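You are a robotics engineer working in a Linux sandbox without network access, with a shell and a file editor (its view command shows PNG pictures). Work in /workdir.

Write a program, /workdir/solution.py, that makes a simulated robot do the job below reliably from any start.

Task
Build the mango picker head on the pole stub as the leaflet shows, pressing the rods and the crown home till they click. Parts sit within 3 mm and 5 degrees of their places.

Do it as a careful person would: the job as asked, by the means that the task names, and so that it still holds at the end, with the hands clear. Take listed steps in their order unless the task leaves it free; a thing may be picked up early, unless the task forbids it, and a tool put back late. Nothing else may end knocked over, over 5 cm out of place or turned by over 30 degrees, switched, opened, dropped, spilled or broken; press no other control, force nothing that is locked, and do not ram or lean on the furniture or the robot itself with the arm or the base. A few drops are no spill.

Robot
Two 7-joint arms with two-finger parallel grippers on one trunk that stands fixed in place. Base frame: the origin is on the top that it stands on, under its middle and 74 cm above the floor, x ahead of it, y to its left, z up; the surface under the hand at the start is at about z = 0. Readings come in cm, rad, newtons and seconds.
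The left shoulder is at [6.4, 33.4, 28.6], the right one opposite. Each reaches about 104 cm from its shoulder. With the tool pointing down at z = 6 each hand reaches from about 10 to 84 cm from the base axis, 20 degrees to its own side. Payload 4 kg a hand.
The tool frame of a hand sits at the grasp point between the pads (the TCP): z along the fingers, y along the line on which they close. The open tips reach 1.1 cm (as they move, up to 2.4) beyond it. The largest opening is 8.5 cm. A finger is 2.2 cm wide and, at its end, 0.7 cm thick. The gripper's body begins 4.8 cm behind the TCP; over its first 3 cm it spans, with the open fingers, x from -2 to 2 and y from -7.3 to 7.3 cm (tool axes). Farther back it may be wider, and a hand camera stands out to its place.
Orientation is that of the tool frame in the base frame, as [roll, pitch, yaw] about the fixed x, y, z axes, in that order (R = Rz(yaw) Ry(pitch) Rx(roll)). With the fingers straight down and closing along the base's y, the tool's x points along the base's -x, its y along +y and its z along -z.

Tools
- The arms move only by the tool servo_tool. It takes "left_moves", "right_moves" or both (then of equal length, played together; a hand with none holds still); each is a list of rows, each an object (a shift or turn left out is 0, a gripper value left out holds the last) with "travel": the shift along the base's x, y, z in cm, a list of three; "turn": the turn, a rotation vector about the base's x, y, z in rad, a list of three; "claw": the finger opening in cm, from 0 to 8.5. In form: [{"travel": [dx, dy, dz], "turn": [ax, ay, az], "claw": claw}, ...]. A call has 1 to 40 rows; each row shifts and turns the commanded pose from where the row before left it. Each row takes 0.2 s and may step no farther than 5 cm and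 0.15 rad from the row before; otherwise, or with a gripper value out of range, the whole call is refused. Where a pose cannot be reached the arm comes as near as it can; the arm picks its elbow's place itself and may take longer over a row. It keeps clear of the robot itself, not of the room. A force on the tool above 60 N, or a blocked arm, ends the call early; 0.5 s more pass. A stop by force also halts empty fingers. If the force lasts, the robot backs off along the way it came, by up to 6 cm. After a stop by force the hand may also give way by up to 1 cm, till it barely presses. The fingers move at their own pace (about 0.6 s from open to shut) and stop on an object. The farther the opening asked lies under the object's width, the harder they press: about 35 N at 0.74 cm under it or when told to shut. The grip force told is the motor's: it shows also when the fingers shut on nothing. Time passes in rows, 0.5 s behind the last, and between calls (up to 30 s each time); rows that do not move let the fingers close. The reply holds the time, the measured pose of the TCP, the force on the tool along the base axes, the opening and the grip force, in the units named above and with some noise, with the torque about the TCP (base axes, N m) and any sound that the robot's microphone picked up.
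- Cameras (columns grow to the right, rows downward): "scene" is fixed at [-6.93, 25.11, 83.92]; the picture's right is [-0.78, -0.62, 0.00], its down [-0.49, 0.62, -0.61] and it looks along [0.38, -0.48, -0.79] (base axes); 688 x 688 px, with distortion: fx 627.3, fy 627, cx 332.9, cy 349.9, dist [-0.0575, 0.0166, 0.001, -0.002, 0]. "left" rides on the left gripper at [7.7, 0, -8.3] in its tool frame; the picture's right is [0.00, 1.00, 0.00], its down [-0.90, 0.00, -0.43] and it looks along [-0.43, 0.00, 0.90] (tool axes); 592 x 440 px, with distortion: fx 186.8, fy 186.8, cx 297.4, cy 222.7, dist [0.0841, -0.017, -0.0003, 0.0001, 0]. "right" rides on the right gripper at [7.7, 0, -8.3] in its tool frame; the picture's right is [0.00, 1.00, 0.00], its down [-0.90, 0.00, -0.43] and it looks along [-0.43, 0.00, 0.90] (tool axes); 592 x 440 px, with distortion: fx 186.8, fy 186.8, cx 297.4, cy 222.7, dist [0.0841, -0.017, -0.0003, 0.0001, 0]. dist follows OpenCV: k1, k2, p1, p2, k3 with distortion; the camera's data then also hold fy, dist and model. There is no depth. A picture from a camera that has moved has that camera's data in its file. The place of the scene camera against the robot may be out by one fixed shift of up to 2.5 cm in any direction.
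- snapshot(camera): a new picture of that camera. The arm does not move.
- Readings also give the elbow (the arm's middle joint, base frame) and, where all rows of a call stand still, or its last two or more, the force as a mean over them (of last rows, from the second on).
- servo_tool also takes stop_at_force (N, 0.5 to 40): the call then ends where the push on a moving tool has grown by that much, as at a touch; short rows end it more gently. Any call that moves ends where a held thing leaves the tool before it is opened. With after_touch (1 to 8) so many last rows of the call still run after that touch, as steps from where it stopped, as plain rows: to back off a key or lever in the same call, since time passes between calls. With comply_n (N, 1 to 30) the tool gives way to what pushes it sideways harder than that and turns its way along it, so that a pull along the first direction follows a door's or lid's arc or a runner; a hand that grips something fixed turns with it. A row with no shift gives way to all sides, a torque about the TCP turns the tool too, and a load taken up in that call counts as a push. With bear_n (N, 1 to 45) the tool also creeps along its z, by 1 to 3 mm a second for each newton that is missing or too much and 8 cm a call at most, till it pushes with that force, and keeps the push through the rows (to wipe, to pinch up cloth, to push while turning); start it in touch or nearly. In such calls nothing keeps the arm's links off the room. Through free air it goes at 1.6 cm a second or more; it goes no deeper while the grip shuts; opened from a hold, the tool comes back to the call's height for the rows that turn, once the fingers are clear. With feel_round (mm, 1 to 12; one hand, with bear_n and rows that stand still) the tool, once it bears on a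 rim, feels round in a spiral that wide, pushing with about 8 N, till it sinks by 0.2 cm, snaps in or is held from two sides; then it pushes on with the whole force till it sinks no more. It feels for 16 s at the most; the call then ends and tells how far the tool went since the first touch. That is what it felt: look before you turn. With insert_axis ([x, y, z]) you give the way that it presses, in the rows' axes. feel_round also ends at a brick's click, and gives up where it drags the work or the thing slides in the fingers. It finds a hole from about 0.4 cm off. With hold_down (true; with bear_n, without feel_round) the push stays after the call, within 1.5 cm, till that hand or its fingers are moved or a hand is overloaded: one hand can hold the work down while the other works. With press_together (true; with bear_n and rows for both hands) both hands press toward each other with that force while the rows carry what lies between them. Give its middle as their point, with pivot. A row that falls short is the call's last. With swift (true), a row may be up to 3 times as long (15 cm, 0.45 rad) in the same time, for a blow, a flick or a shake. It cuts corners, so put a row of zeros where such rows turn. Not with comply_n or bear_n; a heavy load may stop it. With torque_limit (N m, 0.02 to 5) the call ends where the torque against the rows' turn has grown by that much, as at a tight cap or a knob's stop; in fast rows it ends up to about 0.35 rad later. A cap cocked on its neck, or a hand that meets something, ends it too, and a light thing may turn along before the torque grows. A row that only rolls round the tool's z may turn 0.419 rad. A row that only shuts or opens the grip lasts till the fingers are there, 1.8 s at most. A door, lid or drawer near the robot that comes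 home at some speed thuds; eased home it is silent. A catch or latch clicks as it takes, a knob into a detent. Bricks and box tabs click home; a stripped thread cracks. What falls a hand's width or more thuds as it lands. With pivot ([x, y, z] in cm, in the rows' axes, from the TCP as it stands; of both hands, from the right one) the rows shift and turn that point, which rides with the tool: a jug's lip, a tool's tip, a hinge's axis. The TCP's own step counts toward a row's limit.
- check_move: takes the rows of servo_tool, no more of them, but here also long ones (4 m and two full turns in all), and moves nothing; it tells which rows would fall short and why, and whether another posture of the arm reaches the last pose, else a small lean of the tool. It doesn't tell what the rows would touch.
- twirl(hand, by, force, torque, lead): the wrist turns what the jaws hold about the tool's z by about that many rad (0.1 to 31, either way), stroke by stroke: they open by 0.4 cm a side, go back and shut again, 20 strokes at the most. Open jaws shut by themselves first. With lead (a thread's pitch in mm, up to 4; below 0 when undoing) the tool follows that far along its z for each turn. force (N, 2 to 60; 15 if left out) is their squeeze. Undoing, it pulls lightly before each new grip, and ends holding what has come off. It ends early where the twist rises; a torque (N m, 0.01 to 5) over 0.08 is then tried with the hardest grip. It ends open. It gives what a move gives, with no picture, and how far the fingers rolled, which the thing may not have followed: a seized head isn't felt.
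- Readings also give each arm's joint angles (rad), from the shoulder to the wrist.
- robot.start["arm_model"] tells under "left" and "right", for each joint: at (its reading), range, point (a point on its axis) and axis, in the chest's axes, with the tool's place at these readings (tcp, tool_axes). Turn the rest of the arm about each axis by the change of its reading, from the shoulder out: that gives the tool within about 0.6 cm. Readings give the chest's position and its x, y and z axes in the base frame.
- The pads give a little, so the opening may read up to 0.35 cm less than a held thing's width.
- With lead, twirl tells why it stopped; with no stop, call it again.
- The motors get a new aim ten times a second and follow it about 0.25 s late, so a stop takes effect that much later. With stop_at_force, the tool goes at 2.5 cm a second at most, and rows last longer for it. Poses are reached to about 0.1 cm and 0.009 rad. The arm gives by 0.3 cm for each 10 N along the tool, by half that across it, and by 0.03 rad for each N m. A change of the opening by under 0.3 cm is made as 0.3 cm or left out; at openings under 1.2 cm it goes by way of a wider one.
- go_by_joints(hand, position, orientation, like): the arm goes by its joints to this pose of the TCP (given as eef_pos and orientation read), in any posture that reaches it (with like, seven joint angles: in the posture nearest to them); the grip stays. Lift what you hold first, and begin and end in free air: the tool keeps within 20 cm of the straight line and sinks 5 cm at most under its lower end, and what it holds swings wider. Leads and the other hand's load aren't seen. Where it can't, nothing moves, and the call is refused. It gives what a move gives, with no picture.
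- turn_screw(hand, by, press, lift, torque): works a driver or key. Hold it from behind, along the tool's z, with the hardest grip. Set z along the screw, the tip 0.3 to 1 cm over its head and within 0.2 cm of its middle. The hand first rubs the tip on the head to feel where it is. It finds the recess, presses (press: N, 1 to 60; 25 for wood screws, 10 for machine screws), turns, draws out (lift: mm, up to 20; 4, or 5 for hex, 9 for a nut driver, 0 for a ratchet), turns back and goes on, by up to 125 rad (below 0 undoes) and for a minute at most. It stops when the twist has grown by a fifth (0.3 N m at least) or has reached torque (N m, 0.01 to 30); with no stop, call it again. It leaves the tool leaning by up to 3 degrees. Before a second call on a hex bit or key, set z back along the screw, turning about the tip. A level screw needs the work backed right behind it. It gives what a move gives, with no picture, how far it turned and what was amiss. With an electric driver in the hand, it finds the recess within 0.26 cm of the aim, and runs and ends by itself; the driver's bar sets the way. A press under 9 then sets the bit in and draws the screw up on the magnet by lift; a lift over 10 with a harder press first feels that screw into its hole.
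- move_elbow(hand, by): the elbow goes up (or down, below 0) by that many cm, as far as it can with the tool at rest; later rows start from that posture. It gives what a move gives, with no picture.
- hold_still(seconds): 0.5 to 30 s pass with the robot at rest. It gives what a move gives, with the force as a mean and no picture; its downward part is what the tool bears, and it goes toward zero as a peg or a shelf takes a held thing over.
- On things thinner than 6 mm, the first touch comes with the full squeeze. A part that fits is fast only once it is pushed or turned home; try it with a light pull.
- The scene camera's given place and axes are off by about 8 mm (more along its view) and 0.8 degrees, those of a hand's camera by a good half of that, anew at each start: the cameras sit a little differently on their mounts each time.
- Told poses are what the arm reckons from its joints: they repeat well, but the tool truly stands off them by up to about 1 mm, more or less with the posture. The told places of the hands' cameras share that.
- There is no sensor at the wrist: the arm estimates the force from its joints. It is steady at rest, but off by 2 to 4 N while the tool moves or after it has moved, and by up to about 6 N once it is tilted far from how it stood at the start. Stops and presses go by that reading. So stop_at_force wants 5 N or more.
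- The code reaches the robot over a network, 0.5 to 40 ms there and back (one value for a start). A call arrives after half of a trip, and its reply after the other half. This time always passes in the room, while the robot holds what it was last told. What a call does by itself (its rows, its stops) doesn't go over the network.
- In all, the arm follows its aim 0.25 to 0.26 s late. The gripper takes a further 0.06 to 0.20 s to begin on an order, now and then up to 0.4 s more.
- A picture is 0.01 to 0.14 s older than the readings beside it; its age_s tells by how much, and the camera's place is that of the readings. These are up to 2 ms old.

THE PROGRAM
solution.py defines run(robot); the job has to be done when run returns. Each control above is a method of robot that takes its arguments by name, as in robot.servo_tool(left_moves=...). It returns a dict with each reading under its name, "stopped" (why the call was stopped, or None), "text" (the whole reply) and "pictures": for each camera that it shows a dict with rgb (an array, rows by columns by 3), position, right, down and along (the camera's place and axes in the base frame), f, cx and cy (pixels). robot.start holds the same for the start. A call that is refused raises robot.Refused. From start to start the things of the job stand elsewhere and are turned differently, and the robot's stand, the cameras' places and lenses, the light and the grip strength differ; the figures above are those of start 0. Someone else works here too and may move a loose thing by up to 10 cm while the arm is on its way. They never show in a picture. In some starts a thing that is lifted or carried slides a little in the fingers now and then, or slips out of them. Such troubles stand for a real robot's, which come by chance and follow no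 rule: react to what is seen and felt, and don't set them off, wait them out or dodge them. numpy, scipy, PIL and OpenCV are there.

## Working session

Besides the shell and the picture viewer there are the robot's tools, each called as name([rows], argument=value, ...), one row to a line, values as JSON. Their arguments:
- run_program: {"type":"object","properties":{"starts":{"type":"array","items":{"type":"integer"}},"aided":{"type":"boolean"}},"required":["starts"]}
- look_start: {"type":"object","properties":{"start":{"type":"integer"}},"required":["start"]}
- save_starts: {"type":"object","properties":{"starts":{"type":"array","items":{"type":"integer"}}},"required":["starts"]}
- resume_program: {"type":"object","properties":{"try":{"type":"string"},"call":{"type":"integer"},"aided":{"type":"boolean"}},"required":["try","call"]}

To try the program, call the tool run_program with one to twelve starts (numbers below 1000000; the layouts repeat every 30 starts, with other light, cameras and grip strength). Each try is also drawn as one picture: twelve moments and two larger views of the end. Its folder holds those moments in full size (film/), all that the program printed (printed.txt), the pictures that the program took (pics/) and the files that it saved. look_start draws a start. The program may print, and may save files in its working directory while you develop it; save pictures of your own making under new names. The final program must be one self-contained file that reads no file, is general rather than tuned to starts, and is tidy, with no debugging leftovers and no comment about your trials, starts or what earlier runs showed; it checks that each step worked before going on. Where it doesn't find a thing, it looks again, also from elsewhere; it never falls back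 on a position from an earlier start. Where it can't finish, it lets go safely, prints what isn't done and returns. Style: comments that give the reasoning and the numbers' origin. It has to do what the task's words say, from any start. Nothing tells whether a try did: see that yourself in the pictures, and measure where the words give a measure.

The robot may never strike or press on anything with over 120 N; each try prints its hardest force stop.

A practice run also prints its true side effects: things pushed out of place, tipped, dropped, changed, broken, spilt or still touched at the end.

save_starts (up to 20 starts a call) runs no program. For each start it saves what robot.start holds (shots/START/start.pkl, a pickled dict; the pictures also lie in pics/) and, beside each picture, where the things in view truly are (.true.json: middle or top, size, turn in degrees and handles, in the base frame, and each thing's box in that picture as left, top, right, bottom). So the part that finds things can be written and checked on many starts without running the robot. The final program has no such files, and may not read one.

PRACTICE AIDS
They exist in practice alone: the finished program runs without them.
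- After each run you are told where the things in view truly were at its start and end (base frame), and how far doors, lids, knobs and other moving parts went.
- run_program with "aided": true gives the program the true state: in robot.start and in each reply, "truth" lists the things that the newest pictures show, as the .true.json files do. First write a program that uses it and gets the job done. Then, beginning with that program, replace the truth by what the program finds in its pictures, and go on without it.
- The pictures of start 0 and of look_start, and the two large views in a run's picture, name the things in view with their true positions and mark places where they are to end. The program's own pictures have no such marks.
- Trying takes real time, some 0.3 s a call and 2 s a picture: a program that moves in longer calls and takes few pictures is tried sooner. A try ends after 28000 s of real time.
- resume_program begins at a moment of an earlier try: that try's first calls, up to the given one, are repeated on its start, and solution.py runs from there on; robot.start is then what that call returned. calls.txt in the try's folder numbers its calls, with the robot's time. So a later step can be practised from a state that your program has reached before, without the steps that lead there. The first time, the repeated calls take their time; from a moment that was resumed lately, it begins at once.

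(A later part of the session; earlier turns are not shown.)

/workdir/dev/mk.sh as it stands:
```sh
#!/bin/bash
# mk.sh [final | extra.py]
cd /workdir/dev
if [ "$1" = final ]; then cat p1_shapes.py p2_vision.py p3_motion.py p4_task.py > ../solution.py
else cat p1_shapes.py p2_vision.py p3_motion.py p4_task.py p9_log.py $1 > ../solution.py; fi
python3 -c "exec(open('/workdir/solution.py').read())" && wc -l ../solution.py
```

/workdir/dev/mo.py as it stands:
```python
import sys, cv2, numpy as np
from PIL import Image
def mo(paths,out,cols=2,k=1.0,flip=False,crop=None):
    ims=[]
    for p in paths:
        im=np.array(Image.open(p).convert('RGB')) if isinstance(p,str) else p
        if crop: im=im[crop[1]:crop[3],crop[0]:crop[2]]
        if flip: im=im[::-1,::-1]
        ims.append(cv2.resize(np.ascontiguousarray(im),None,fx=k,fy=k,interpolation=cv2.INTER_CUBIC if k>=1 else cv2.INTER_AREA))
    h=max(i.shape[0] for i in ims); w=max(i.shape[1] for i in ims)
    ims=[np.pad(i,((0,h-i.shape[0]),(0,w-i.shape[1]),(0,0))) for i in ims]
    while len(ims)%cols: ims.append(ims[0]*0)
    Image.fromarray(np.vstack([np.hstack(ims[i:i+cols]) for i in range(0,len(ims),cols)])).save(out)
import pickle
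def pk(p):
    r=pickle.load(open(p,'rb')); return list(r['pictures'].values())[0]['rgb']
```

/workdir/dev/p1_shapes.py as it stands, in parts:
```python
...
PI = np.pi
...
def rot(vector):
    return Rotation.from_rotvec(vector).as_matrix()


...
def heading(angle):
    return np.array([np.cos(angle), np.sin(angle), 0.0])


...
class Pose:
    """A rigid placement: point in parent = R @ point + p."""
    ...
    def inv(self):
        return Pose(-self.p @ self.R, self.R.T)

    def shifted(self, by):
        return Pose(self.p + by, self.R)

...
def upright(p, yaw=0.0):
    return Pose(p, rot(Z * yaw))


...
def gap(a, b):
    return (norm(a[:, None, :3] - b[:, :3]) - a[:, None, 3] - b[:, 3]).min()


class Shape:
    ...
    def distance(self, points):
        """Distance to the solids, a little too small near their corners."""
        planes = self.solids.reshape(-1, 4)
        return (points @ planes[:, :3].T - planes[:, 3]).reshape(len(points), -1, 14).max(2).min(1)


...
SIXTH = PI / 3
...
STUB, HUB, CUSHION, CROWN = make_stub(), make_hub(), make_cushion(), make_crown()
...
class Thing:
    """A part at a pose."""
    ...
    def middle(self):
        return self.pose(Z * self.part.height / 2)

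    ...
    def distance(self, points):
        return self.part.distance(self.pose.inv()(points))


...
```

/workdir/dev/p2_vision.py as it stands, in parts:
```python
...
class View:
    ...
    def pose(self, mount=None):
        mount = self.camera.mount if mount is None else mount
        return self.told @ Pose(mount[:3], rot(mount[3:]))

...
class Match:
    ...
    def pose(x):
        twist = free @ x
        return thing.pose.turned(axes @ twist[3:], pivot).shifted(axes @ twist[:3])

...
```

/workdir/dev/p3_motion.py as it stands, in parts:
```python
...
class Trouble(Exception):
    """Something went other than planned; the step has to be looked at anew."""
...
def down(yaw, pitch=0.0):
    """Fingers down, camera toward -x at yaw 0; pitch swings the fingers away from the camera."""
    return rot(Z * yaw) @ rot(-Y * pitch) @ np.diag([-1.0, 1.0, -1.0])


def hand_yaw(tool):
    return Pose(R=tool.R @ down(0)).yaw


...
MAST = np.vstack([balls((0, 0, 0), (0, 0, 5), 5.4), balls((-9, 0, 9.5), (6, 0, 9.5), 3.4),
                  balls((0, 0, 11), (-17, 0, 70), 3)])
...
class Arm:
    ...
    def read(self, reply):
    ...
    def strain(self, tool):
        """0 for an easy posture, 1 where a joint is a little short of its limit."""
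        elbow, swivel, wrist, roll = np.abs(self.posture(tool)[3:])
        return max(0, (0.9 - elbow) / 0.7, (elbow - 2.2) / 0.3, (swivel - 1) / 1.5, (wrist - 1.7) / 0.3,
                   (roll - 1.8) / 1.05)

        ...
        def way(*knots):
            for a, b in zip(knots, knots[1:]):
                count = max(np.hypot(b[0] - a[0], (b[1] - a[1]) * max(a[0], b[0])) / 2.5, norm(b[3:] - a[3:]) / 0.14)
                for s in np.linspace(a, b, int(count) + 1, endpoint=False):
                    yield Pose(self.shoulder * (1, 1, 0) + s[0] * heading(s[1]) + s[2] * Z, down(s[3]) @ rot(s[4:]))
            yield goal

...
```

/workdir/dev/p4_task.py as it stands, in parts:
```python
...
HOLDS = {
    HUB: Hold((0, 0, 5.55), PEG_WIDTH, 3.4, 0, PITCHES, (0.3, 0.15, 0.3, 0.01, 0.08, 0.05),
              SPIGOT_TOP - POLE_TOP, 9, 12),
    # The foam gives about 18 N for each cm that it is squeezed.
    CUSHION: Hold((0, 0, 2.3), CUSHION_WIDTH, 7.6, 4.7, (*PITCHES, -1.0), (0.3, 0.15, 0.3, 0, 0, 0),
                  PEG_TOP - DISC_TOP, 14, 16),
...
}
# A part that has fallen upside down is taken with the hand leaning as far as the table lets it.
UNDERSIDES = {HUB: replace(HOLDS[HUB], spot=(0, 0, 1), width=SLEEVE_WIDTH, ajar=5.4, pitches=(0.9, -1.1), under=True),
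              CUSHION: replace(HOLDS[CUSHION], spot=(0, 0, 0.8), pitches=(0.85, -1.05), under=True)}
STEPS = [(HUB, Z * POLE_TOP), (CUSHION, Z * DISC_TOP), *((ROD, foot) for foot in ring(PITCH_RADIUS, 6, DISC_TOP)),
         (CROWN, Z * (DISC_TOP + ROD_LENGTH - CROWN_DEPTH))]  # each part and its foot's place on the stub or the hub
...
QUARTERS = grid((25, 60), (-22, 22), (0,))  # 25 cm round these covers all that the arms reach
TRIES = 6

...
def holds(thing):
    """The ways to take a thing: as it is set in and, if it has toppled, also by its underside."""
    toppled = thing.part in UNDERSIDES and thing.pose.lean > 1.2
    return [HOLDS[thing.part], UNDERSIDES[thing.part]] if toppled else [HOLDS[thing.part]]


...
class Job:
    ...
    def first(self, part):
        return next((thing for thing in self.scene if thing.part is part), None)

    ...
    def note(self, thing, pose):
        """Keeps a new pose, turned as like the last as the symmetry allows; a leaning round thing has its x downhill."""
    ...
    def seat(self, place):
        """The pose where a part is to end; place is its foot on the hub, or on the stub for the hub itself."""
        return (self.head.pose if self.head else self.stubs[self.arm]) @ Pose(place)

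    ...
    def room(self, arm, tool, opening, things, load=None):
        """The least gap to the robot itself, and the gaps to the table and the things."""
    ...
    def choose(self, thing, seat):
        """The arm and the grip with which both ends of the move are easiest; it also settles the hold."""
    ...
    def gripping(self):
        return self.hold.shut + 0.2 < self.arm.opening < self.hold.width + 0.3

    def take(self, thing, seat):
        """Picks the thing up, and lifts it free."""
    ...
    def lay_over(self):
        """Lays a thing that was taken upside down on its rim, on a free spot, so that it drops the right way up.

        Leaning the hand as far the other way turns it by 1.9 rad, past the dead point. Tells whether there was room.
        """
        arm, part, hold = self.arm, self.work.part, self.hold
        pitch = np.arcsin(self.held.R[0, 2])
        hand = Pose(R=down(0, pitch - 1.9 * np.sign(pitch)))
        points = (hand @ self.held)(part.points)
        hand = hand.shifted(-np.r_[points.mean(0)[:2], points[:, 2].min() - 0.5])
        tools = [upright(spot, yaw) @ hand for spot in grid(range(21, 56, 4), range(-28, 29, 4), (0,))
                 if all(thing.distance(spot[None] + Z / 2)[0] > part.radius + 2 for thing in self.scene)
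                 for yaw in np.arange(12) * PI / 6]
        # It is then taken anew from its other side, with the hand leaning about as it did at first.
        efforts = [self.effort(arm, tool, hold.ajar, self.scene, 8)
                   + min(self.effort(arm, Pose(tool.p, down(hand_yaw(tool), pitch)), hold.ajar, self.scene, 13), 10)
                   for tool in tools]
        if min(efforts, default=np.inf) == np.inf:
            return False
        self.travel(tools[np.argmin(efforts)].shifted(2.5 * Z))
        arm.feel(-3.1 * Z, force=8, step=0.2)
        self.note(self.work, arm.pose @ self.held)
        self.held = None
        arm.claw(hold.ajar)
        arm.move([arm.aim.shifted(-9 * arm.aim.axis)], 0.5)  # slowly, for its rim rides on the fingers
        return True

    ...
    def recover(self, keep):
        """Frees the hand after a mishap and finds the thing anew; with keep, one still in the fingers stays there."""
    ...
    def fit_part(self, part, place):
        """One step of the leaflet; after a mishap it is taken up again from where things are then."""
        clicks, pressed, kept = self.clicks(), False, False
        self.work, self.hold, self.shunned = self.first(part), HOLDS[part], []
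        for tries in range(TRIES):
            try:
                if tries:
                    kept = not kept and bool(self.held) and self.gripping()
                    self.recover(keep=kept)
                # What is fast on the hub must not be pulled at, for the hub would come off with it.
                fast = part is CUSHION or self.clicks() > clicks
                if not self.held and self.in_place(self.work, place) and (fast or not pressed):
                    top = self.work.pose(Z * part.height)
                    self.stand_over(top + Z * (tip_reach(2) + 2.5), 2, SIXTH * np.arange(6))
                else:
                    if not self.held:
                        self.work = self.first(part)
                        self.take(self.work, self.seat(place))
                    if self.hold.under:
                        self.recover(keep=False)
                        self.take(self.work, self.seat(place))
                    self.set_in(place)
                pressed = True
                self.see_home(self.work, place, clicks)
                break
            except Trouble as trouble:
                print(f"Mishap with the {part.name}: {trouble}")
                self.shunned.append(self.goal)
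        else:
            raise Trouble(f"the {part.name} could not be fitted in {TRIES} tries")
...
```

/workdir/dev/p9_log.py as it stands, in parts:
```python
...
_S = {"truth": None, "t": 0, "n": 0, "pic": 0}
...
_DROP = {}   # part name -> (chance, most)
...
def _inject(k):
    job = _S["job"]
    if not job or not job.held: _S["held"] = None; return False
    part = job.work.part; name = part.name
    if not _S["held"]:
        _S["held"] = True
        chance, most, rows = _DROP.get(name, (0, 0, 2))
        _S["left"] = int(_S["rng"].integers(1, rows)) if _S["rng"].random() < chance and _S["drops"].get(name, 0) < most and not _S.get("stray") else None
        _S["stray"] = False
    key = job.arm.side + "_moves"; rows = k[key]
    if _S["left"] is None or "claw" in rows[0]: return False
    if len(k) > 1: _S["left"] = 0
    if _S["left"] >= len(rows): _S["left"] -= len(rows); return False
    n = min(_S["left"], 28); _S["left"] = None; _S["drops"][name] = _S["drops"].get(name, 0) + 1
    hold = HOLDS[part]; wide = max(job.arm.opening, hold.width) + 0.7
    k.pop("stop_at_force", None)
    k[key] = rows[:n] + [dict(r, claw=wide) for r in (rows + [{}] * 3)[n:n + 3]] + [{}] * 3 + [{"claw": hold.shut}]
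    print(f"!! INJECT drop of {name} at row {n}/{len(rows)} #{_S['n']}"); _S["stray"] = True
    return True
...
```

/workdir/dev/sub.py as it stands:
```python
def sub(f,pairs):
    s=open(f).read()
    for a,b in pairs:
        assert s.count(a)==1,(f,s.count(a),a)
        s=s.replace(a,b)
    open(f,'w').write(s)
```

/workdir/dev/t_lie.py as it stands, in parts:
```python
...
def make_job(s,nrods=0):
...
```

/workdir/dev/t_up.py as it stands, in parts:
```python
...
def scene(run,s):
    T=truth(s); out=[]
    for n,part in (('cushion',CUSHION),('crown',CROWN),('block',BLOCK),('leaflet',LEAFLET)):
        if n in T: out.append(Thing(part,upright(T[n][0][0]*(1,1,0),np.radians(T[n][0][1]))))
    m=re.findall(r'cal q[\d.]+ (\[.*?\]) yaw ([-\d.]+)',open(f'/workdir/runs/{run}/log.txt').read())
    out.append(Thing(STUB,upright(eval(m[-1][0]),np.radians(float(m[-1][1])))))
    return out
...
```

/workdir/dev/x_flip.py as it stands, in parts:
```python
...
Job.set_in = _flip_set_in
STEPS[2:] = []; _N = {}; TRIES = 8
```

```bash
cd /workdir/dev; sed -i 's/_S\["left"\] = int(_S\["rng"\].integers(1, rows))/_S["left"] = int(_S["rng"].integers(_S.get("first", 1), rows))/' p9_log.py; cat > x_crown.py <<'EOF'

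_DROP.update(crown=(1, 1, 30)); _S["first"] = 14
EOF
./mk.sh x_crown.py; grep -h -A1 "^> set_in" ../runs/026_*/log.txt | grep "w0.[78]" | awk '{print $5, $8}' | awk '$2>30' | tr '\n' ';'
```

```text
1748 ../solution.py
40 35.03];19 33.81];25 33.84];21 33.79];24 33.86];26 34.13];24 34.1];17 34.13];30 33.81];28 33.83];28 33.84];
```

run_program(starts=[0,1,2,3,6,8], aided=true)

```text
start 0: the program ran to its end; ended at 541 s after 272 calls; force stops 0; side effects: none; picture: runs/027_start0/film.png
truly, at the start (base frame, cm): picker hub middle [48.5, -9.4, 3.0], turned 73.0 degrees; fruit cushion middle [15.4, 9.8, 1.6], turned 128.0 degrees; basket rod middle [22.0, -22.6, 6.3], turned -76.0 degrees; basket rod middle [23.3, -27.4, 6.3], turned -76.0 degrees; basket rod middle [24.5, -32.3, 6.3], turned -76.0 degrees; basket rod middle [27.4, -21.2, 6.3], turned -76.0 degrees; basket rod middle [28.6, -26.0, 6.3], turned -76.0 degrees; basket rod middle [29.9, -30.9, 6.3], turned -76.0 degrees; finger crown middle [20.3, -3.8, 3.5], turned 27.0 degrees; leaflet middle [68.0, -7.1, 13.3], turned -90.0 degrees; rod block middle [26.0, -26.7, 1.7], turned -76.0 degrees
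truly, at the end (base frame, cm): picker hub middle [34.0, -5.0, 8.0], turned 89.0 degrees; fruit cushion middle [34.0, -5.0, 10.6], turned 98.0 degrees; basket rod middle [38.2, -2.7, 14.5], turned -121.0 degrees; basket rod middle [33.9, -9.8, 14.5], turned -31.0 degrees; basket rod middle [29.9, -2.5, 14.5], turned 12.0 degrees; basket rod middle [38.1, -7.5, 14.5], turned -45.0 degrees; basket rod middle [29.8, -7.3, 14.5], turned -137.0 degrees; basket rod middle [34.1, -0.2, 14.5], turned -76.0 degrees; finger crown middle [33.4, -13.8, 14.5], turned 65.0 degrees
!! INJECT drop of crown at row 15/18 #227
Mishap with the crown: INJECTED: the held thing left the tool
found crown: ([33.4, -14.0, 14.6], 92)  | err [-0.04, -0.15, 0.11] dyaw 18.1 tilt 93 z [7.3, 21.8]
Mishap with the crown: the crown cannot be reached
found crown: ([33.4, -13.9, 14.6], 92)  | err [-0.05, -0.12, 0.08] dyaw 18.0 tilt 93 z [7.3, 21.8]
Mishap with the crown: the crown cannot be reached
found crown: ([33.4, -13.9, 14.6], 92)  | err [-0.03, -0.12, 0.09] dyaw 17.9 tilt 93 z [7.3, 21.8]
Mishap with the crown: the crown cannot be reached
found crown: ([33.4, -13.9, 14.6], 92)  | err [-0.04, -0.11, 0.12] dyaw 18.0 tilt 93 z [7.3, 21.8]
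Mishap with the crown: the crown cannot be reached
found crown: ([33.4, -13.9, 14.6], 92)  | err [-0.03, -0.11, 0.12] dyaw 18.1 tilt 93 z [7.3, 21.8]
Mishap with the crown: the crown cannot be reached
Stopped: the crown could not be fitted in 6 tries. Not fitted: crown
calls 272 pics 67 cpu 77

start 1: the program ran to its end; ended at 465 s after 280 calls; force stops 0; side effects: none; picture: runs/027_start1/film.png
truly, at the start (base frame, cm): picker hub middle [21.4, 3.1, 3.0], turned 178.0 degrees; fruit cushion middle [42.8, 0.6, 1.6], turned -102.0 degrees; basket rod middle [27.7, -12.0, 6.3], turned -106.0 degrees; basket rod middle [26.4, -16.8, 6.3], turned -106.0 degrees; basket rod middle [25.0, -21.7, 6.3], turned -106.0 degrees; basket rod middle [33.0, -13.5, 6.3], turned -106.0 degrees; basket rod middle [31.7, -18.3, 6.3], turned -106.0 degrees; basket rod middle [30.3, -23.1, 6.3], turned -106.0 degrees; finger crown middle [31.1, 18.3, 3.5], turned 120.0 degrees; leaflet middle [59.0, 9.3, 13.3], turned -87.0 degrees; rod block middle [29.0, -17.6, 1.7], turned -106.0 degrees
truly, at the end (base frame, cm): picker hub middle [29.0, 0.0, 8.0], turned 150.0 degrees; fruit cushion middle [29.0, -0.1, 10.6], turned -87.0 degrees; basket rod middle [33.2, 2.3, 14.5], turned 164.0 degrees; basket rod middle [29.0, -4.8, 14.5], turned -30.0 degrees; basket rod middle [24.8, 2.4, 14.5], turned -151.0 degrees; basket rod middle [33.1, -2.5, 14.5], turned -60.0 degrees; basket rod middle [24.8, -2.4, 14.5], turned -46.0 degrees; basket rod middle [29.0, 4.8, 14.5], turned -105.0 degrees; finger crown middle [29.0, 0.0, 22.3], turned -150.0 degrees; leaflet middle [59.0, 9.3, 13.3], turned -87.0 degrees
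!! INJECT drop of crown at row 4/6 #221
Mishap with the crown: INJECTED: the held thing left the tool
Mishap with the crown: the crown is not in the fingers as it was taken
found crown: ([31.5, 18.2, 3.5], 0)  | err [-0.01, -0.06, -0.05] dyaw 0.3 tilt 0 z [0.0, 6.9]
The picker head is built; the six rods and the crown clicked.
calls 280 pics 60 cpu 37

start 2: the program ran to its end; ended at 567 s after 296 calls; force stops 0; side effects: none; picture: runs/027_start2/film.png
truly, at the start (base frame, cm): picker hub middle [15.1, -10.3, 3.0], turned -21.0 degrees; fruit cushion middle [23.3, 3.6, 1.6], turned -50.0 degrees; basket rod middle [30.0, -22.2, 6.3], turned -77.0 degrees; basket rod middle [31.2, -27.1, 6.3], turned -77.0 degrees; basket rod middle [32.3, -32.0, 6.3], turned -77.0 degrees; basket rod middle [35.4, -21.0, 6.3], turned -77.0 degrees; basket rod middle [36.5, -25.9, 6.3], turned -77.0 degrees; basket rod middle [37.7, -30.7, 6.3], turned -77.0 degrees; finger crown middle [31.7, 27.1, 3.5], turned 158.0 degrees; leaflet middle [58.9, -0.7, 13.3], turned -85.0 degrees; rod block middle [33.9, -26.5, 1.7], turned -77.0 degrees
truly, at the end (base frame, cm): picker hub middle [24.0, -10.0, 8.0], turned 30.0 degrees; fruit cushion middle [24.0, -10.1, 10.6], turned -22.0 degrees; basket rod middle [28.2, -7.6, 14.5], turned -134.0 degrees; basket rod middle [24.0, -14.8, 14.5], turned -30.0 degrees; basket rod middle [19.8, -7.6, 14.5], turned 30.0 degrees; basket rod middle [28.2, -12.4, 14.5], turned -75.0 degrees; basket rod middle [19.9, -12.4, 14.5], turned 45.0 degrees; basket rod middle [24.0, -5.2, 14.5], turned -75.0 degrees; finger crown middle [24.0, -10.0, 22.3], turned 150.0 degrees; leaflet middle [58.9, -0.7, 13.3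], turned -85.0 degrees
!! INJECT drop of crown at row 24/28 #235
Mishap with the crown: INJECTED: the held thing left the tool
found crown: ([25.0, -8.5, 9.2], 146)  | err [-1.21, -2.43, -3.89] dyaw 6.5 tilt 35 z [7.3, 18.9]
Mishap with the crown: the crown cannot be reached
found crown: ([26.2, -6.1, 13.3], 34)  | err [0.04, -0.04, 0.2] dyaw -0.2 tilt 35 z [7.3, 18.9]
The picker head is built; the six rods and the crown clicked.
calls 296 pics 62 cpu 50

start 3: the program ran to its end; ended at 480 s after 269 calls; force stops 0; side effects: none; picture: runs/027_start3/film.png
truly, at the start (base frame, cm): picker hub middle [32.6, 11.2, 3.0], turned 100.0 degrees; fruit cushion middle [44.0, 28.2, 1.6], turned -103.0 degrees; basket rod middle [10.0, -4.2, 6.3], turned -82.0 degrees; basket rod middle [10.7, -9.1, 6.3], turned -82.0 degrees; basket rod middle [11.4, -14.1, 6.3], turned -82.0 degrees; basket rod middle [15.5, -3.5, 6.3], turned -82.0 degrees; basket rod middle [16.2, -8.4, 6.3], turned -82.0 degrees; basket rod middle [16.8, -13.4, 6.3], turned -82.0 degrees; finger crown middle [23.5, 36.2, 3.5], turned 111.0 degrees; leaflet middle [55.0, -5.6, 13.3], turned -96.0 degrees; rod block middle [13.4, -8.8, 1.7], turned -82.0 degrees
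truly, at the end (base frame, cm): picker hub middle [24.0, 0.0, 8.0], turned 90.0 degrees; fruit cushion middle [24.0, 0.0, 10.6], turned -148.0 degrees; basket rod middle [28.2, 2.4, 14.5], turned -92.0 degrees; basket rod middle [23.9, -4.8, 14.5], turned -30.0 degrees; basket rod middle [19.8, 2.4, 14.5], turned -151.0 degrees; basket rod middle [28.1, -2.4, 14.5], turned -15.0 degrees; basket rod middle [19.8, -2.4, 14.5], turned -24.0 degrees; basket rod middle [24.0, 4.8, 14.5], turned -76.0 degrees; finger crown middle [24.0, 0.0, 22.3], turned 90.0 degrees; leaflet middle [55.0, -5.6, 13.3], turned -96.0 degrees
!! INJECT drop of crown at row 24/28 #216
Mishap with the crown: INJECTED: the held thing left the tool
found crown: ([27.1, 15.4, 3.4], 0)  | err [-0.01, -0.12, -0.05] dyaw 0.2 tilt 0 z [0.0, 6.9]
The picker head is built; the six rods and the crown clicked.
calls 269 pics 56 cpu 36

start 6: the program ran to its end; ended at 522 s after 305 calls; force stops 0; side effects: none; picture: runs/027_start6/film.png
truly, at the start (base frame, cm): picker hub middle [39.3, 14.4, 3.0], turned -64.0 degrees; fruit cushion middle [45.4, -2.8, 1.6], turned 160.0 degrees; basket rod middle [28.5, -11.6, 6.3], turned -79.0 degrees; basket rod middle [29.5, -16.6, 6.3], turned -79.0 degrees; basket rod middle [30.4, -21.5, 6.3], turned -79.0 degrees; basket rod middle [33.9, -10.6, 6.3], turned -79.0 degrees; basket rod middle [34.9, -15.5, 6.3], turned -79.0 degrees; basket rod middle [35.8, -20.4, 6.3], turned -79.0 degrees; finger crown middle [45.0, 34.0, 3.5], turned -87.0 degrees; rod block middle [32.2, -16.0, 1.7], turned -79.0 degrees; leaflet middle [67.1, 7.3, 13.3], turned -81.0 degrees
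truly, at the end (base frame, cm): picker hub middle [34.0, 0.0, 8.0], turned -90.0 degrees; fruit cushion middle [33.9, 0.0, 10.6], turned 131.0 degrees; basket rod middle [38.1, 2.4, 14.5], turned -137.0 degrees; basket rod middle [34.0, -4.8, 14.5], turned -14.0 degrees; basket rod middle [29.8, 2.4, 14.5], turned -150.0 degrees; basket rod middle [38.1, -2.4, 14.5], turned -29.0 degrees; basket rod middle [29.8, -2.4, 14.5], turned -46.0 degrees; basket rod middle [34.0, 4.8, 14.5], turned -75.0 degrees; finger crown middle [34.0, 0.0, 22.3], turned 150.0 degrees; leaflet middle [67.1, 7.3, 13.3], turned -81.0 degrees
!! INJECT drop of crown at row 16/27 #223
Mishap with the crown: INJECTED: the held thing left the tool
found crown: ([42.4, 19.1, 3.4], 0)  | err [-0.01, -0.04, -0.05] dyaw -0.4 tilt 0 z [0.0, 6.9]
Mishap with the crown: the crown is not in the fingers as it was taken
Mishap with the crown: the crown is not in the fingers as it was taken
found crown: ([42.0, 18.6, 3.4], 0)  | err [0.05, -0.08, -0.05] dyaw -0.2 tilt 0 z [0.0, 6.9]
The picker head is built; the six rods and the crown clicked.
calls 305 pics 67 cpu 51

start 8: the program ran to its end; ended at 529 s after 286 calls; force stops 0; side effects: none; picture: runs/027_start8/film.png
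truly, at the start (base frame, cm): picker hub middle [5.0, 15.2, 3.0], turned -158.0 degrees; fruit cushion middle [17.1, 0.0, 1.6], turned 110.0 degrees; basket rod middle [30.7, -9.5, 6.3], turned -90.0 degrees; basket rod middle [30.7, -14.5, 6.3], turned -90.0 degrees; basket rod middle [30.7, -19.5, 6.3], turned -90.0 degrees; basket rod middle [36.2, -9.5, 6.3], turned -90.0 degrees; basket rod middle [36.2, -14.5, 6.3], turned -90.0 degrees; basket rod middle [36.2, -19.5, 6.3], turned -90.0 degrees; finger crown middle [29.9, 29.4, 3.5], turned 85.0 degrees; rod block middle [33.5, -14.5, 1.7], turned -90.0 degrees; leaflet middle [62.7, -1.1, 13.3], turned -81.0 degrees
truly, at the end (base frame, cm): picker hub middle [29.0, 5.0, 8.0], turned -150.0 degrees; fruit cushion middle [29.0, 5.1, 10.6], turned 110.0 degrees; basket rod middle [33.2, 7.4, 14.5], turned 0.0 degrees; basket rod middle [29.0, 0.2, 14.5], turned -30.0 degrees; basket rod middle [24.8, 7.4, 14.5], turned 30.0 degrees; basket rod middle [33.2, 2.6, 14.5], turned -75.0 degrees; basket rod middle [24.9, 2.6, 14.5], turned 45.0 degrees; basket rod middle [29.0, 9.8, 14.5], turned -90.0 degrees; finger crown middle [29.0, 5.0, 22.3], turned 150.0 degrees; rod block middle [33.5, -14.5, 1.7], turned -90.0 degrees; leaflet middle [62.7, -1.1, 13.3], turned -81.0 degrees
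!! INJECT drop of crown at row 3/6 #221
Mishap with the crown: INJECTED: the held thing left the tool
Mishap with the crown: the crown is not in the fingers as it was taken
found crown: ([30.3, 29.2, 3.4], 0)  | err [0.08, 0.11, -0.05] dyaw 0.1 tilt 0 z [0.0, 6.9]
The picker head is built; the six rods and the crown clicked.
calls 286 pics 60 cpu 35
```

```bash
cd /workdir; python3 -c "
import sys,glob; sys.path.insert(0,'dev')
from mo import mo
f=lambda r: sorted(glob.glob(f'runs/{r}/film/*.png'))
g=lambda r: sorted(glob.glob(f'runs/{r}/pics/*.png'))
print(f('027_start2')[-3:])
mo([f('027_start0')[-1],g('027_start0')[-1],f('027_start2')[-3],f('027_start2')[-2]],'dev/a.png',2,1.0)"; awk '/> fit_part crown/{f=1} f' runs/027_start6/log.txt | grep -v "PIC" | cut -c1-220 | sed 's/el\[.*q7 [-0-9.]*//' | sed -n '38,75p'
```

```text
['runs/027_start2/film/09_377s.png', 'runs/027_start2/film/10_469s.png', 'runs/027_start2/film/11_567s.png']
   #236 t388 l servo 12  p[42.33, 23.78, 11.74] F[-2.0, -0.3, 0.6] w2.41/0.0   
> refresh  crown #237
  fit crown q0.58 [42.39, 18.98, 0.0] yaw 30.6 lean 0.0 moved [-0.0, -0.08, 0.0] | err [-0.01, -0.12, -0.05] dyaw -0.4 tilt 0 z [0.0, 6.9]
   #238 t389 l servo 1  p[42.32, 23.66, 11.79] F[-2.1, -0.2, 0.7] w2.41/0.1   
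> refresh  crown #239
  fit crown q0.59 [42.39, 19.0, 0.0] yaw 30.6 lean 0.0 moved [0.01, 0.02, 0.0] | err [-0.01, -0.1, -0.05] dyaw -0.4 tilt 0 z [0.0, 6.9]
   #240 t390 l servo 1  p[42.32, 23.68, 11.78] F[-2.2, -0.3, 0.7] w2.41/0.0   
   #241 t395 l servo 24 {'stop_at_force': 8} p[42.3, 23.73, 4.58] F[0.7, -0.5, 2.9] w2.41/0.2   
   #242 t396 l servo 1 {'claw': 0.0} p[42.38, 23.73, 4.6] F[0.3, -0.7, 1.7] w0.79/32.0   
   #243 t397 l servo 2  p[42.35, 23.7, 6.53] F[-0.2, -1.1, -2.9] w0.79/31.6   
> set_in  #243
   #244 t404 l servo 23  p[29.83, 2.23, 33.95] F[-0.3, 0.3, -0.4] w0.79/32.2   
  fit crown q0.25 [33.5, -0.1, 28.96] yaw 89.1 lean 3.0 moved [-0.4, 0.07, -0.39] | err [0.38, -0.36, 1.9] dyaw 0.1 tilt 10 z [26.0, 34.9]
  TROUBLE in set_in: the crown is not in the fingers as it was taken
Mishap with the crown: the crown is not in the fingers as it was taken
> recover  #245
   #246 t405 l servo 2  p[29.81, 2.25, 36.07] F[-0.3, -1.3, -1.2] w0.79/32.1   
> set_in  #246
   #247 t408 l servo 10  p[29.8, -2.49, 33.93] F[-0.6, -1.4, 1.0] w0.79/32.1   
  fit crown q0.25 [33.6, -0.52, 28.9] yaw 149.5 lean 3.0 moved [-0.32, -0.38, -0.44] | err [0.34, 0.1, 1.95] dyaw 0.5 tilt 10 z [26.0, 34.8]
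  TROUBLE in set_in: the crown is not in the fingers as it was taken
Mishap with the crown: the crown is not in the fingers as it was taken
> recover  #248
   #249 t409 l servo 2  p[29.84, -2.51, 36.04] F[-0.4, -1.9, 0.0] w0.79/32.1   
> put_back  #249
  fit crown q0.25 [33.64, -0.52, 30.98] yaw 149.3 lean 3.0 moved [-0.32, -0.35, -0.47] | err [0.38, 0.09, 1.92] dyaw 0.3 tilt 10 z [28.1, 36.9]
   #251 t418 l servo 33  p[47.19, 21.77, 15.74] F[-0.4, -1.3, -0.1] w0.79/31.8   
   #252 t427 l servo 40 {'stop_at_force': 8} p[47.17, 21.76, 7.74] F[1.2, -1.7, 0.0] w0.79/31.8   
   #253 t430 l servo 19 {'stop_at_force': 8} p[47.19, 21.8, 6.21] F[0.4, -1.1, -0.1] w0.79/32.0   STOP stopped in row 12 (left hand): the force on the tool changed by as much as wa
> let_go  #253
   #254 t431 l servo 1 {'claw': 1.95} p[47.19, 21.8, 6.19] F[0.7, -1.0, -1.1] w2.02/0.1   
   #255 t432 l servo 5  p[47.18, 21.82, 13.3] F[0.1, -1.0, -1.3] w2.02/0.1   
> search crown #255
   #256 t435 l servo 13  p[47.18, 21.73, 32.0] F[0.2, -0.4, -1.4] w2.02/0.1   
   #257 t442 l servo 32  p[42.95, 23.21, 31.98] F[0.6, -0.6, -0.5] w2.02/0.2   
   #259 t444 l servo 8  p[45.85, 21.56, 31.98] F[0.0, -0.2, -0.7] w2.02/0.1   
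   #261 t448 l servo 12  p[45.45, 15.98, 31.97] F[-0.9, 1.0, 0.5] w2.02/0.0   
   #263 t451 l servo 13  p[39.94, 15.41, 31.99] F[-0.7, -2.0, -0.1] w2.02/0.1   
```

View /workdir/dev/a.png

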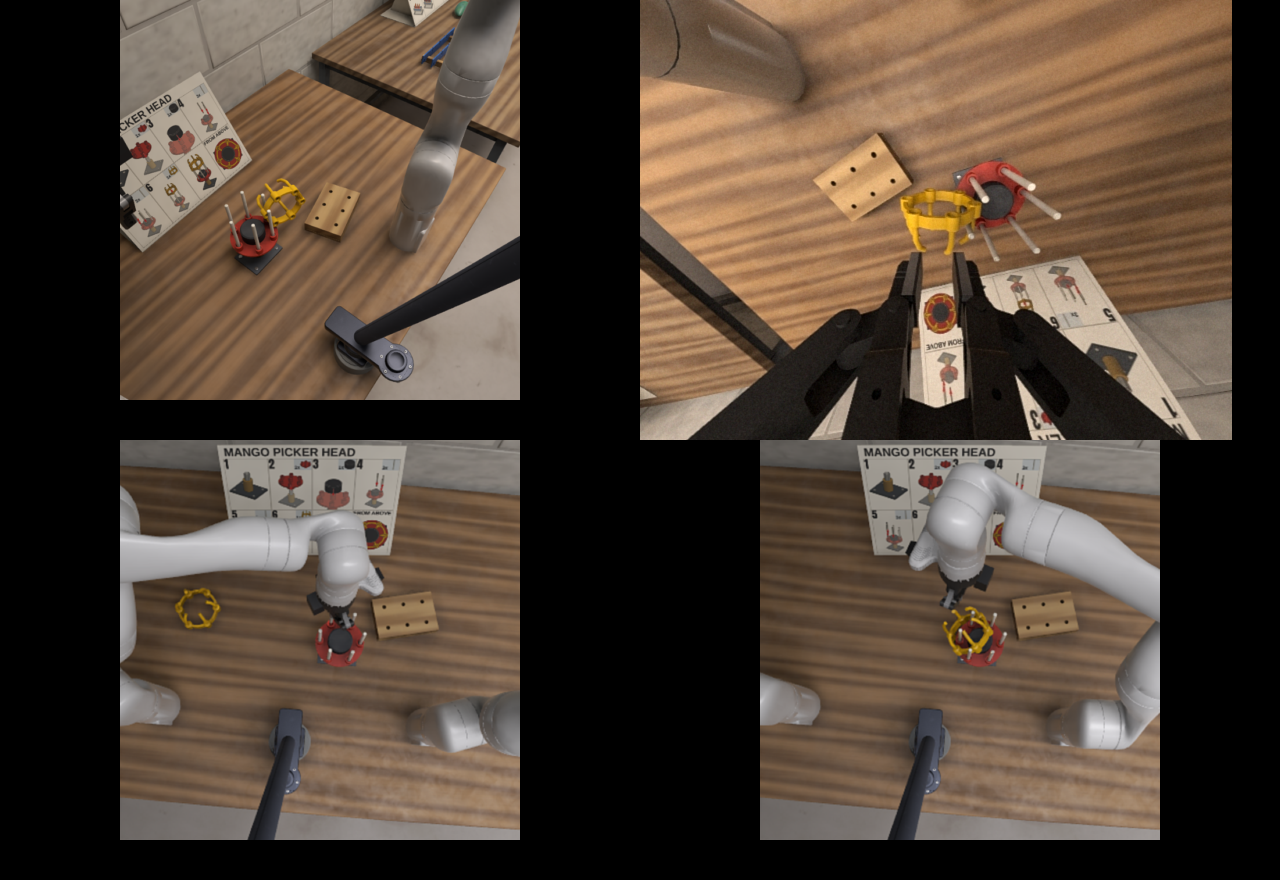

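```bash
cd /workdir; grep -H -B2 "STOP stopped in row.*held thing left" runs/*/log.txt | grep -v "^--" | grep "#[0-9]* t" | sed 's/runs.//; s/.log.txt//; s/el\[.*q7 [-0-9.]*//; s/F\[[^]]*\]//' | cut -c1-170 | grep STOP; echo; for f in $(grep -l "held thing left" runs/*/calls.txt 2>/dev/null); do echo $f; done | head -3; ls runs/*/log.txt | wc -l
```

```text
014_start17:   #38 t88 l servo 11  p[26.22, 12.68, 9.49]  w0.0/19.3   STOP stopped in row 1 (left hand): the held thing left the tool; the commanded pose is now the measu
016_start17:   #59 t122 l servo 23  p[37.86, 15.55, 8.22]  w4.73/0.0   STOP stopped in row 8 (left hand): the held thing left the tool; the commanded pose is now the meas
018_start29:   #41 t116 r servo 16  p[29.08, -5.02, 16.63]  w0.0/25.4   STOP stopped in row 16 (right hand): the held thing left the tool; the commanded pose is now the m
018_start4:   #67 t198 r servo 13  p[27.97, 13.61, 13.02]  w0.0/35.4   STOP stopped in row 6 (right hand): the held thing left the tool; the commanded pose is now the mea
019_start29:   #88 t214 r servo 20  p[44.14, -9.86, 8.23]  w4.72/0.1   STOP stopped in row 7 (right hand): the held thing left the tool; the commanded pose is now the mea
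021_start29:   #62 t167 l servo 32  p[55.79, 3.38, 17.28]  w0.0/25.7   STOP stopped in row 12 (left hand): the held thing left the tool; the commanded pose is now the mea
021_start29:   #129 t316 l servo 19  p[45.81, -16.35, 8.32]  w4.6/0.2   STOP stopped in row 13 (left hand): the held thing left the tool; the commanded pose is now the me
021_start29:   #146 t362 l servo 16  p[46.22, -11.09, 7.94]  w4.64/0.1   STOP stopped in row 5 (left hand): the held thing left the tool; the commanded pose is now the me
022_start5:   #190 t483 r servo 22 {'stop_at_force': 8} p[44.73, 1.26, 6.22]  w4.62/0.1   STOP stopped in row 6 (right hand): the held thing left the tool; the commanded 
023_start5:   #38 t96 l servo 21  p[39.45, 13.23, 9.91]  w0.0/28.2   STOP stopped in row 14 (left hand): the held thing left the tool; the commanded pose is now the measu
025_start139:   #41 t114 r servo 12  p[18.46, 19.5, 9.53]  w0.0/22.0   STOP stopped in row 1 (right hand): the held thing left the tool; the commanded pose is now the mea
026_start139:   #228 t390 l servo 27  p[36.39, 25.02, 8.02]  w0.0/22.6   STOP stopped in row 5 (left hand): the held thing left the tool; the commanded pose is now the me
026_start140:   #41 t112 r servo 13  p[24.34, 5.06, 12.12]  w0.0/33.0   STOP stopped in row 6 (right hand): the held thing left the tool; the commanded pose is now the me
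026_start143:   #229 t374 r servo 23  p[24.49, 11.27, 9.0]  w0.0/22.5   STOP stopped in row 5 (right hand): the held thing left the tool; the commanded pose is now the me
026_start145:   #38 t91 l servo 13  p[24.9, -15.48, 13.99]  w0.0/16.4   STOP stopped in row 8 (left hand): the held thing left the tool; the commanded pose is now the mea
026_start146:   #217 t368 r servo 28  p[35.66, 1.08, 23.03]  w0.0/26.6   STOP stopped in row 16 (right hand): the held thing left the tool; the commanded pose is now the 

99
```

```bash
cd /workdir/dev; cat > /tmp/ed5.py <<'EOF'
import sys; sys.path.insert(0,'/workdir/dev')
from sub import sub
sub('p4_task.py',[('''# A part that has fallen upside down is taken with the hand leaning as far as the table lets it.
''','''# A part that has fallen upside down is taken with the hand leaning as far as the table lets it;
# a crown on its side is taken from outside by its highest finger.
'''),
('''pitches=(0.85, -1.05), under=True)}
''','''pitches=(0.85, -1.05), under=True),
              CROWN: replace(HOLDS[CROWN], spot=(4.6, 0, 4.6), pitches=(-1.05, -1.3, -1.6, -1.9, -2.2), under=True)}
'''),
('TRIES = 6','TRIES = 8'),
('thing.pose.lean > 1.2\n','thing.pose.lean > 0.9\n'),
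('''        """Lays a thing that was taken upside down on its rim, on a free spot, so that it drops the right way up.

        Leaning the hand as far the other way turns it by 1.9 rad, past the dead point. Tells whether there was room.
        """
        arm, part, hold = self.arm, self.work.part, self.hold
        pitch = np.arcsin(self.held.R[0, 2])
        hand = Pose(R=down(0, pitch - 1.9 * np.sign(pitch)))
''','''        """Lays a thing that was taken from its underside on its rim, on a free spot, and tells whether there was one.

        Leaning the hand as far as the table lets it turns the thing past its dead point, so that it drops upright.
        """
        arm, part, hold = self.arm, self.work.part, self.hold
        pitch = np.clip(np.arctan2(-self.held.R[0, 2], -self.held.R[2, 2]), -1.05, 0.85)
        hand = Pose(R=down(0, pitch))
'''),
('''        # It is then taken anew from its other side, with the hand leaning about as it did at first.
''','''        # It may stay on its rim, and then has to be taken with the hand leaning the other way.
'''),
('down(hand_yaw(tool), pitch)), hold.ajar','down(hand_yaw(tool), -pitch)), hold.ajar'),
('''                    kept = not kept and bool(self.held) and self.gripping()
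''','''                    kept = not (kept or self.hold.under) and bool(self.held) and self.gripping()
'''),
('''                    if self.hold.under:
                        self.recover(keep=False)
                        self.take(self.work, self.seat(place))
''','''                    if self.hold.under:
                        raise Trouble(f"the {part.name} has to be turned over first")
'''),
])
EOF
python3 /tmp/ed5.py; cat t_lie.py | head -40; cat t_up2.py
```

```text
exec(open('/workdir/dev/lib.py').read())
class Fake: pass
def make_job(s,nrods=0):
    rb=Fake(); rb.start=pickle.load(open(f'/workdir/shots/{s}/start.pkl','rb')); job=Job(rb); T=truth(s)
    for n,part in (('crown',CROWN),('block',BLOCK),('leaflet',LEAFLET)):
        if n in T: job.note(Thing(part,None),upright(T[n][0][0]*(1,1,0),np.radians(T[n][0][1])))
    stub=None
    for f in sorted(glob.glob(f'/workdir/runs/01[1-5]_start{s}/log.txt')):
        m=re.findall(r'cal q[\d.]+ (\[.*?\]) yaw ([-\d.]+)',open(f).read())
        if m: stub=upright(eval(m[-1][0]),np.radians(float(m[-1][1])))
    if stub is None or not job.first(BLOCK): return None
    job.note(Thing(STUB,None),stub); job.stubs={a:stub for a in job.arms}
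    job.stock={Thing(ROD,job.first(BLOCK).pose@Pose(h)):h for h in BLOCK_HOLES[nrods+1:]}; job.scene+=job.stock
    job.arm=job.arms[1]
    job.head=Thing(make_hub(),job.seat(STEPS[0][1])); job.scene.append(job.head)
    for part,place in STEPS[1:2+nrods]: job.head.part.add(part,place)
    return job
def why(job,arm,tool,opening,things,rise):
    st=max(arm.strain(tool),arm.strain(tool.shifted(Z*rise))); own,g=job.room(arm,tool,opening,things)
    r=[]
    if arm.strain(tool)>=1: r.append('S'+str(np.round(arm.posture(tool)[3:],1)))
    elif st>=1: r.append('R'+str(np.round(arm.posture(tool.shifted(Z*rise))[3:],1)))
    if own<0: r.append(f'own{own:.1f}')
    if g.min()<.05: r.append((['table']+[t.part.name for t in things])[g.argmin()]+f'{g.min():.1f}')
    return ' '.join(r) or 'OK'
if __name__=='__main__' and sys.argv[0].endswith('t_lie.py'):
    job=make_job(3,0)
    for nm,a,b in (('table',(25.4,-17.4,.4),(25.4,-6.4,.4)),):
      for e0,e1 in ((a,b),(b,a)):
        th=Thing(ROD,None); job.note(th,Pose(e0,swing(Z,unit(np.array(e1)-e0))))
        for pitch in (0.6,0.8,1.0,1.25,1.5):
            g=grips(th,pitch)[0]
            for arm in job.arms:
                ends=[why(job,arm,job.seat(STEPS[2][1])@t@g,1.8,job.things(th),3.4) for t in turns(ROD)]
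                print(e1,pitch,arm.side,'|',why(job,arm,th.pose@g,2.4,job.things(th),13),'| free',job.free_way(arm,th,th.pose@g),'| seat ok',ends.count('OK'))
        job.scene.remove(th)
exec(open('/workdir/dev/t_lie.py').read())
rng=np.random.default_rng(0); n=0; okt=0; okl=0
class Done(Exception): pass
for s in range(30):
  out=[]
  for part,key in ((HUB,'hub'),(CUSHION,'cushion')):
    for rep in range(3):
        job=make_job(s,0); T=truth(s)
        if job is None or key not in T: break
        h=job.head.pose.p*(1,1,0)
        if part is HUB:
            job.scene.remove(job.head); job.head=None
            if 'cushion' in T: job.note(Thing(CUSHION,None),upright(T['cushion'][0][0]*(1,1,0)))
        home=upright(T[key][0][0]*(1,1,0)); job.homes[part]=home,None
        for _ in range(200):
            c=h+heading(rng.uniform(0,7))*rng.uniform(8,20)
            if min(t.distance(c[None]+2*Z).min() for t in job.scene)>part.radius and gap(np.r_[c+2*Z,part.radius][None],MAST)>0: break
        th=Thing(part,None); job.note(th,Pose(c+Z*part.height,rot(X*PI))); job.work=th; n+=1
        try: arm,g=job.choose(th,None)
        except Trouble: out.append(f'{key[0]}X{np.round(c[:2])}'); continue
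        okt+=1; job.arm=arm; job.held=g.inv(); job.scene.remove(th); arm.pose=th.pose@g; arm.opening=hold_of(th).width
        def follow(*path,**k): raise Done(max(arm.strain(p) for p in path),max(p.p[2] for p in path),path[-1])
        arm.follow=follow
        try: job.lay_over()
        except Done as d: okl+=1; out.append(f'{key[0]}{arm.side[0]}{np.arcsin(g.R[2,0]):.1f}/{d.args[0]:.1f}/{d.args[1]:.0f}')
        except Trouble as e: out.append(f'{key[0]}L:{str(e)[9:20]}')
  print(s,*out)
print(n,okt,okl)
```

```bash
cd /workdir/dev; cat > t_cr.py <<'EOF'
exec(open('/workdir/dev/t_lie.py').read())
from collections import Counter
rng=np.random.default_rng(0); C=Counter()
class Done(Exception): pass
for s in range(0,30,2):
  out=[]
  for kind in ('side','down','hang'):
    for rep in range(2):
        job=make_job(s,6)
        if job is None: break
        if job.first(CROWN): job.scene.remove(job.first(CROWN))
        h=job.head.pose.p*(1,1,0); part=CROWN
        R=rot(Z*rng.uniform(0,7))@rot(Y*{'side':1.75,'down':PI,'hang':1.62}[kind])@rot(Z*(PI/6 if kind!='hang' else rng.uniform(0,7)))
        for _ in range(200):
            c=h+heading(rng.uniform(0,7))*rng.uniform(10,22)
            if min(t.distance(c[None]+2*Z).min() for t in job.scene)>7 and gap(np.r_[c+2*Z,7][None],MAST)>0: break
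        pose=Pose(c-R@(Z*3.4),R); pose=pose.shifted(-Z*pose(part.points)[:,2].min())
        if kind=='hang':
            out_=job.head.pose.R@heading(rng.integers(6)*SIXTH); R=rot(Z*(np.arctan2(out_[1],out_[0])+rng.choice([-1,1])*1.5))@rot(Y*1.62)@rot(Z*rng.uniform(0,7))
            pose=Pose(h+out_*9.3+Z*14.5-R@(Z*3.4),R)
        th=Thing(part,None); job.note(th,pose); job.work=th; C[kind,'n']+=1
        try: arm,g=job.choose(th,job.seat(STEPS[-1][1]))
        except Trouble: out.append(f'{kind[0]}X{np.round(th.middle[:2])}'); continue
        C[kind,'take']+=1; job.arm=arm; job.held=g.inv(); job.scene.remove(th); arm.pose=th.pose@g; arm.opening=0.8
        tag=f'{kind[0]}{arm.side[0]}{np.arctan2(job.held.R[0,2],-job.held.R[2,2]):.1f}'
        if not job.hold.under: out.append(tag+'top'); C[kind,'lay']+=1; continue
        def follow(*path,**k): raise Done(max(arm.strain(p) for p in path),max(p.p[2] for p in path),path[-1])
        arm.follow=follow; arm.unwind=lambda way:None
        try: job.lay_over(); out.append(tag+'NOROOM')
        except Done as d: C[kind,'lay']+=1; out.append(f'{tag}/{d.args[0]:.1f}/{d.args[1]:.0f}')
        except Trouble as e: out.append(f'{tag}L:{str(e)[9:20]}')
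  print(s,*out)
print(sorted(C.items()))
EOF
time OMP_NUM_THREADS=1 python3 t_cr.py
```

```text
0 sr-1.2/0.4/15 sl-2.1/0.5/15 dX[46.  9.] dr-2.1/0.8/15 hl0.8top hl0.0top
2 sl-2.1/0.0/26 sr-2.1/0.2/15 dX[38. -6.] dX[ 18. -30.] hl0.5top hl0.8top
4 sl-2.1/0.5/15 sl-1.8/0.3/20 dX[33. 25.] dX[29. 21.] hl-1.5/2.9/43 hl-1.5/0.6/41
6 sl-2.1/1.5/40 sl-2.1/0.0/17 dX[15.  5.] dr-2.1/0.8/15 hr-0.2top hX[34.  9.]
8 sl-1.8/0.7/37 sl0.3top dX[16. -1.] dr-2.1/0.5/22 hr0.8top hl-1.8/1.9/42
10 sl0.6top sl-2.1/0.0/16 dX[15. 12.] dX[17.  4.] hl0.0top hX[ 29. -14.]
12 sl-2.1/0.3/16 sr-2.1/0.3/28 dX[16.  7.] dX[39. 20.] hl0.3top hr-1.5/0.4/40
14 sl0.6top sl-1.8/0.2/35 dl-2.1/0.7/15 dl-2.1/0.5/22 hr0.8top hl-1.8/0.4/42
16 sl-1.5/0.4/17 sl0.6top dr-2.1/0.7/15 dX[19.  2.] hl-2.1/0.6/41 hl-0.2top
18 sr-2.1/0.0/15 sl0.6top dX[ 20. -22.] dX[33.  3.] hr-1.8/1.8/39 hr-2.1/1.5/42
20 sr-2.1/0.3/15 sr-2.1/0.4/19 dX[21.  5.] dX[20. 10.] hX[34. -9.] hl0.6top
22 sr-1.8/0.3/41 sl0.8top dX[38. 13.] dX[15.  2.] hr-1.5/0.5/40 hl-1.5/0.6/43
24 sl-2.1/0.2/16 sl0.6top dX[70.  1.] dX[68. -2.] hX[64.  1.] hl-2.1/0.0/39
26 sr-1.8/1.5/43 sr0.8top dX[ 14. -13.] dr-2.1/0.8/15 hr0.8top hl-1.8/0.1/41
28 sl0.8top sl-2.1/0.0/16 dl-2.1/0.9/21 dX[ 19. -20.] hl-2.1/0.9/41 hr-1.8/1.2/39
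[(('down', 'lay'), 8), (('down', 'n'), 30), (('down', 'take'), 8), (('hang', 'lay'), 26), (('hang', 'n'), 30), (('hang', 'take'), 26), (('side', 'lay'), 30), (('side', 'n'), 30), (('side', 'take'), 30)]
real	2m30.833s
user	2m24.988s
sys	0m5.642s
```

```bash
cd /workdir/dev; sed -i 's/pitches=(-1.05, -1.3, -1.6, -1.9, -2.2), under/pitches=(-0.85, -1.1, -1.5, -1.9, -2.2), under/' p4_task.py; sed "s/for kind in ('side','down','hang')/for kind in ('down',)/" t_cr.py > /tmp/t.py; time OMP_NUM_THREADS=1 python3 /tmp/t.py
```

```text
0 dr-2.3/0.6/15 dl-2.3/0.6/15
2 dX[36.  4.] dX[ 18. -24.]
4 dX[25. 18.] dX[15. 13.]
6 dr-2.3/0.6/18 dX[14. -0.]
8 dr-2.3/0.5/17 dr-2.3/0.6/15
10 dX[28. 15.] dX[24. 11.]
12 dX[15. -9.] dX[23. 10.]
14 dX[31.  6.] dl-2.3/0.2/23
16 dX[15.  5.] dr-2.3/0.7/15
18 dl-2.3/0.8/15 dl-2.3/0.9/36
20 dr-2.3/0.7/15 dX[21.  7.]
22 dX[21. -6.] dX[ 33. -22.]
24 dr-2.3/0.4/20 dr-2.3/0.4/20
26 dl-2.3/0.8/23 dX[ 23. -24.]
28 dX[15. -7.] dX[ 16. -23.]
[(('down', 'lay'), 13), (('down', 'n'), 30), (('down', 'take'), 13)]
real	0m40.827s
user	0m39.714s
sys	0m1.052s
```

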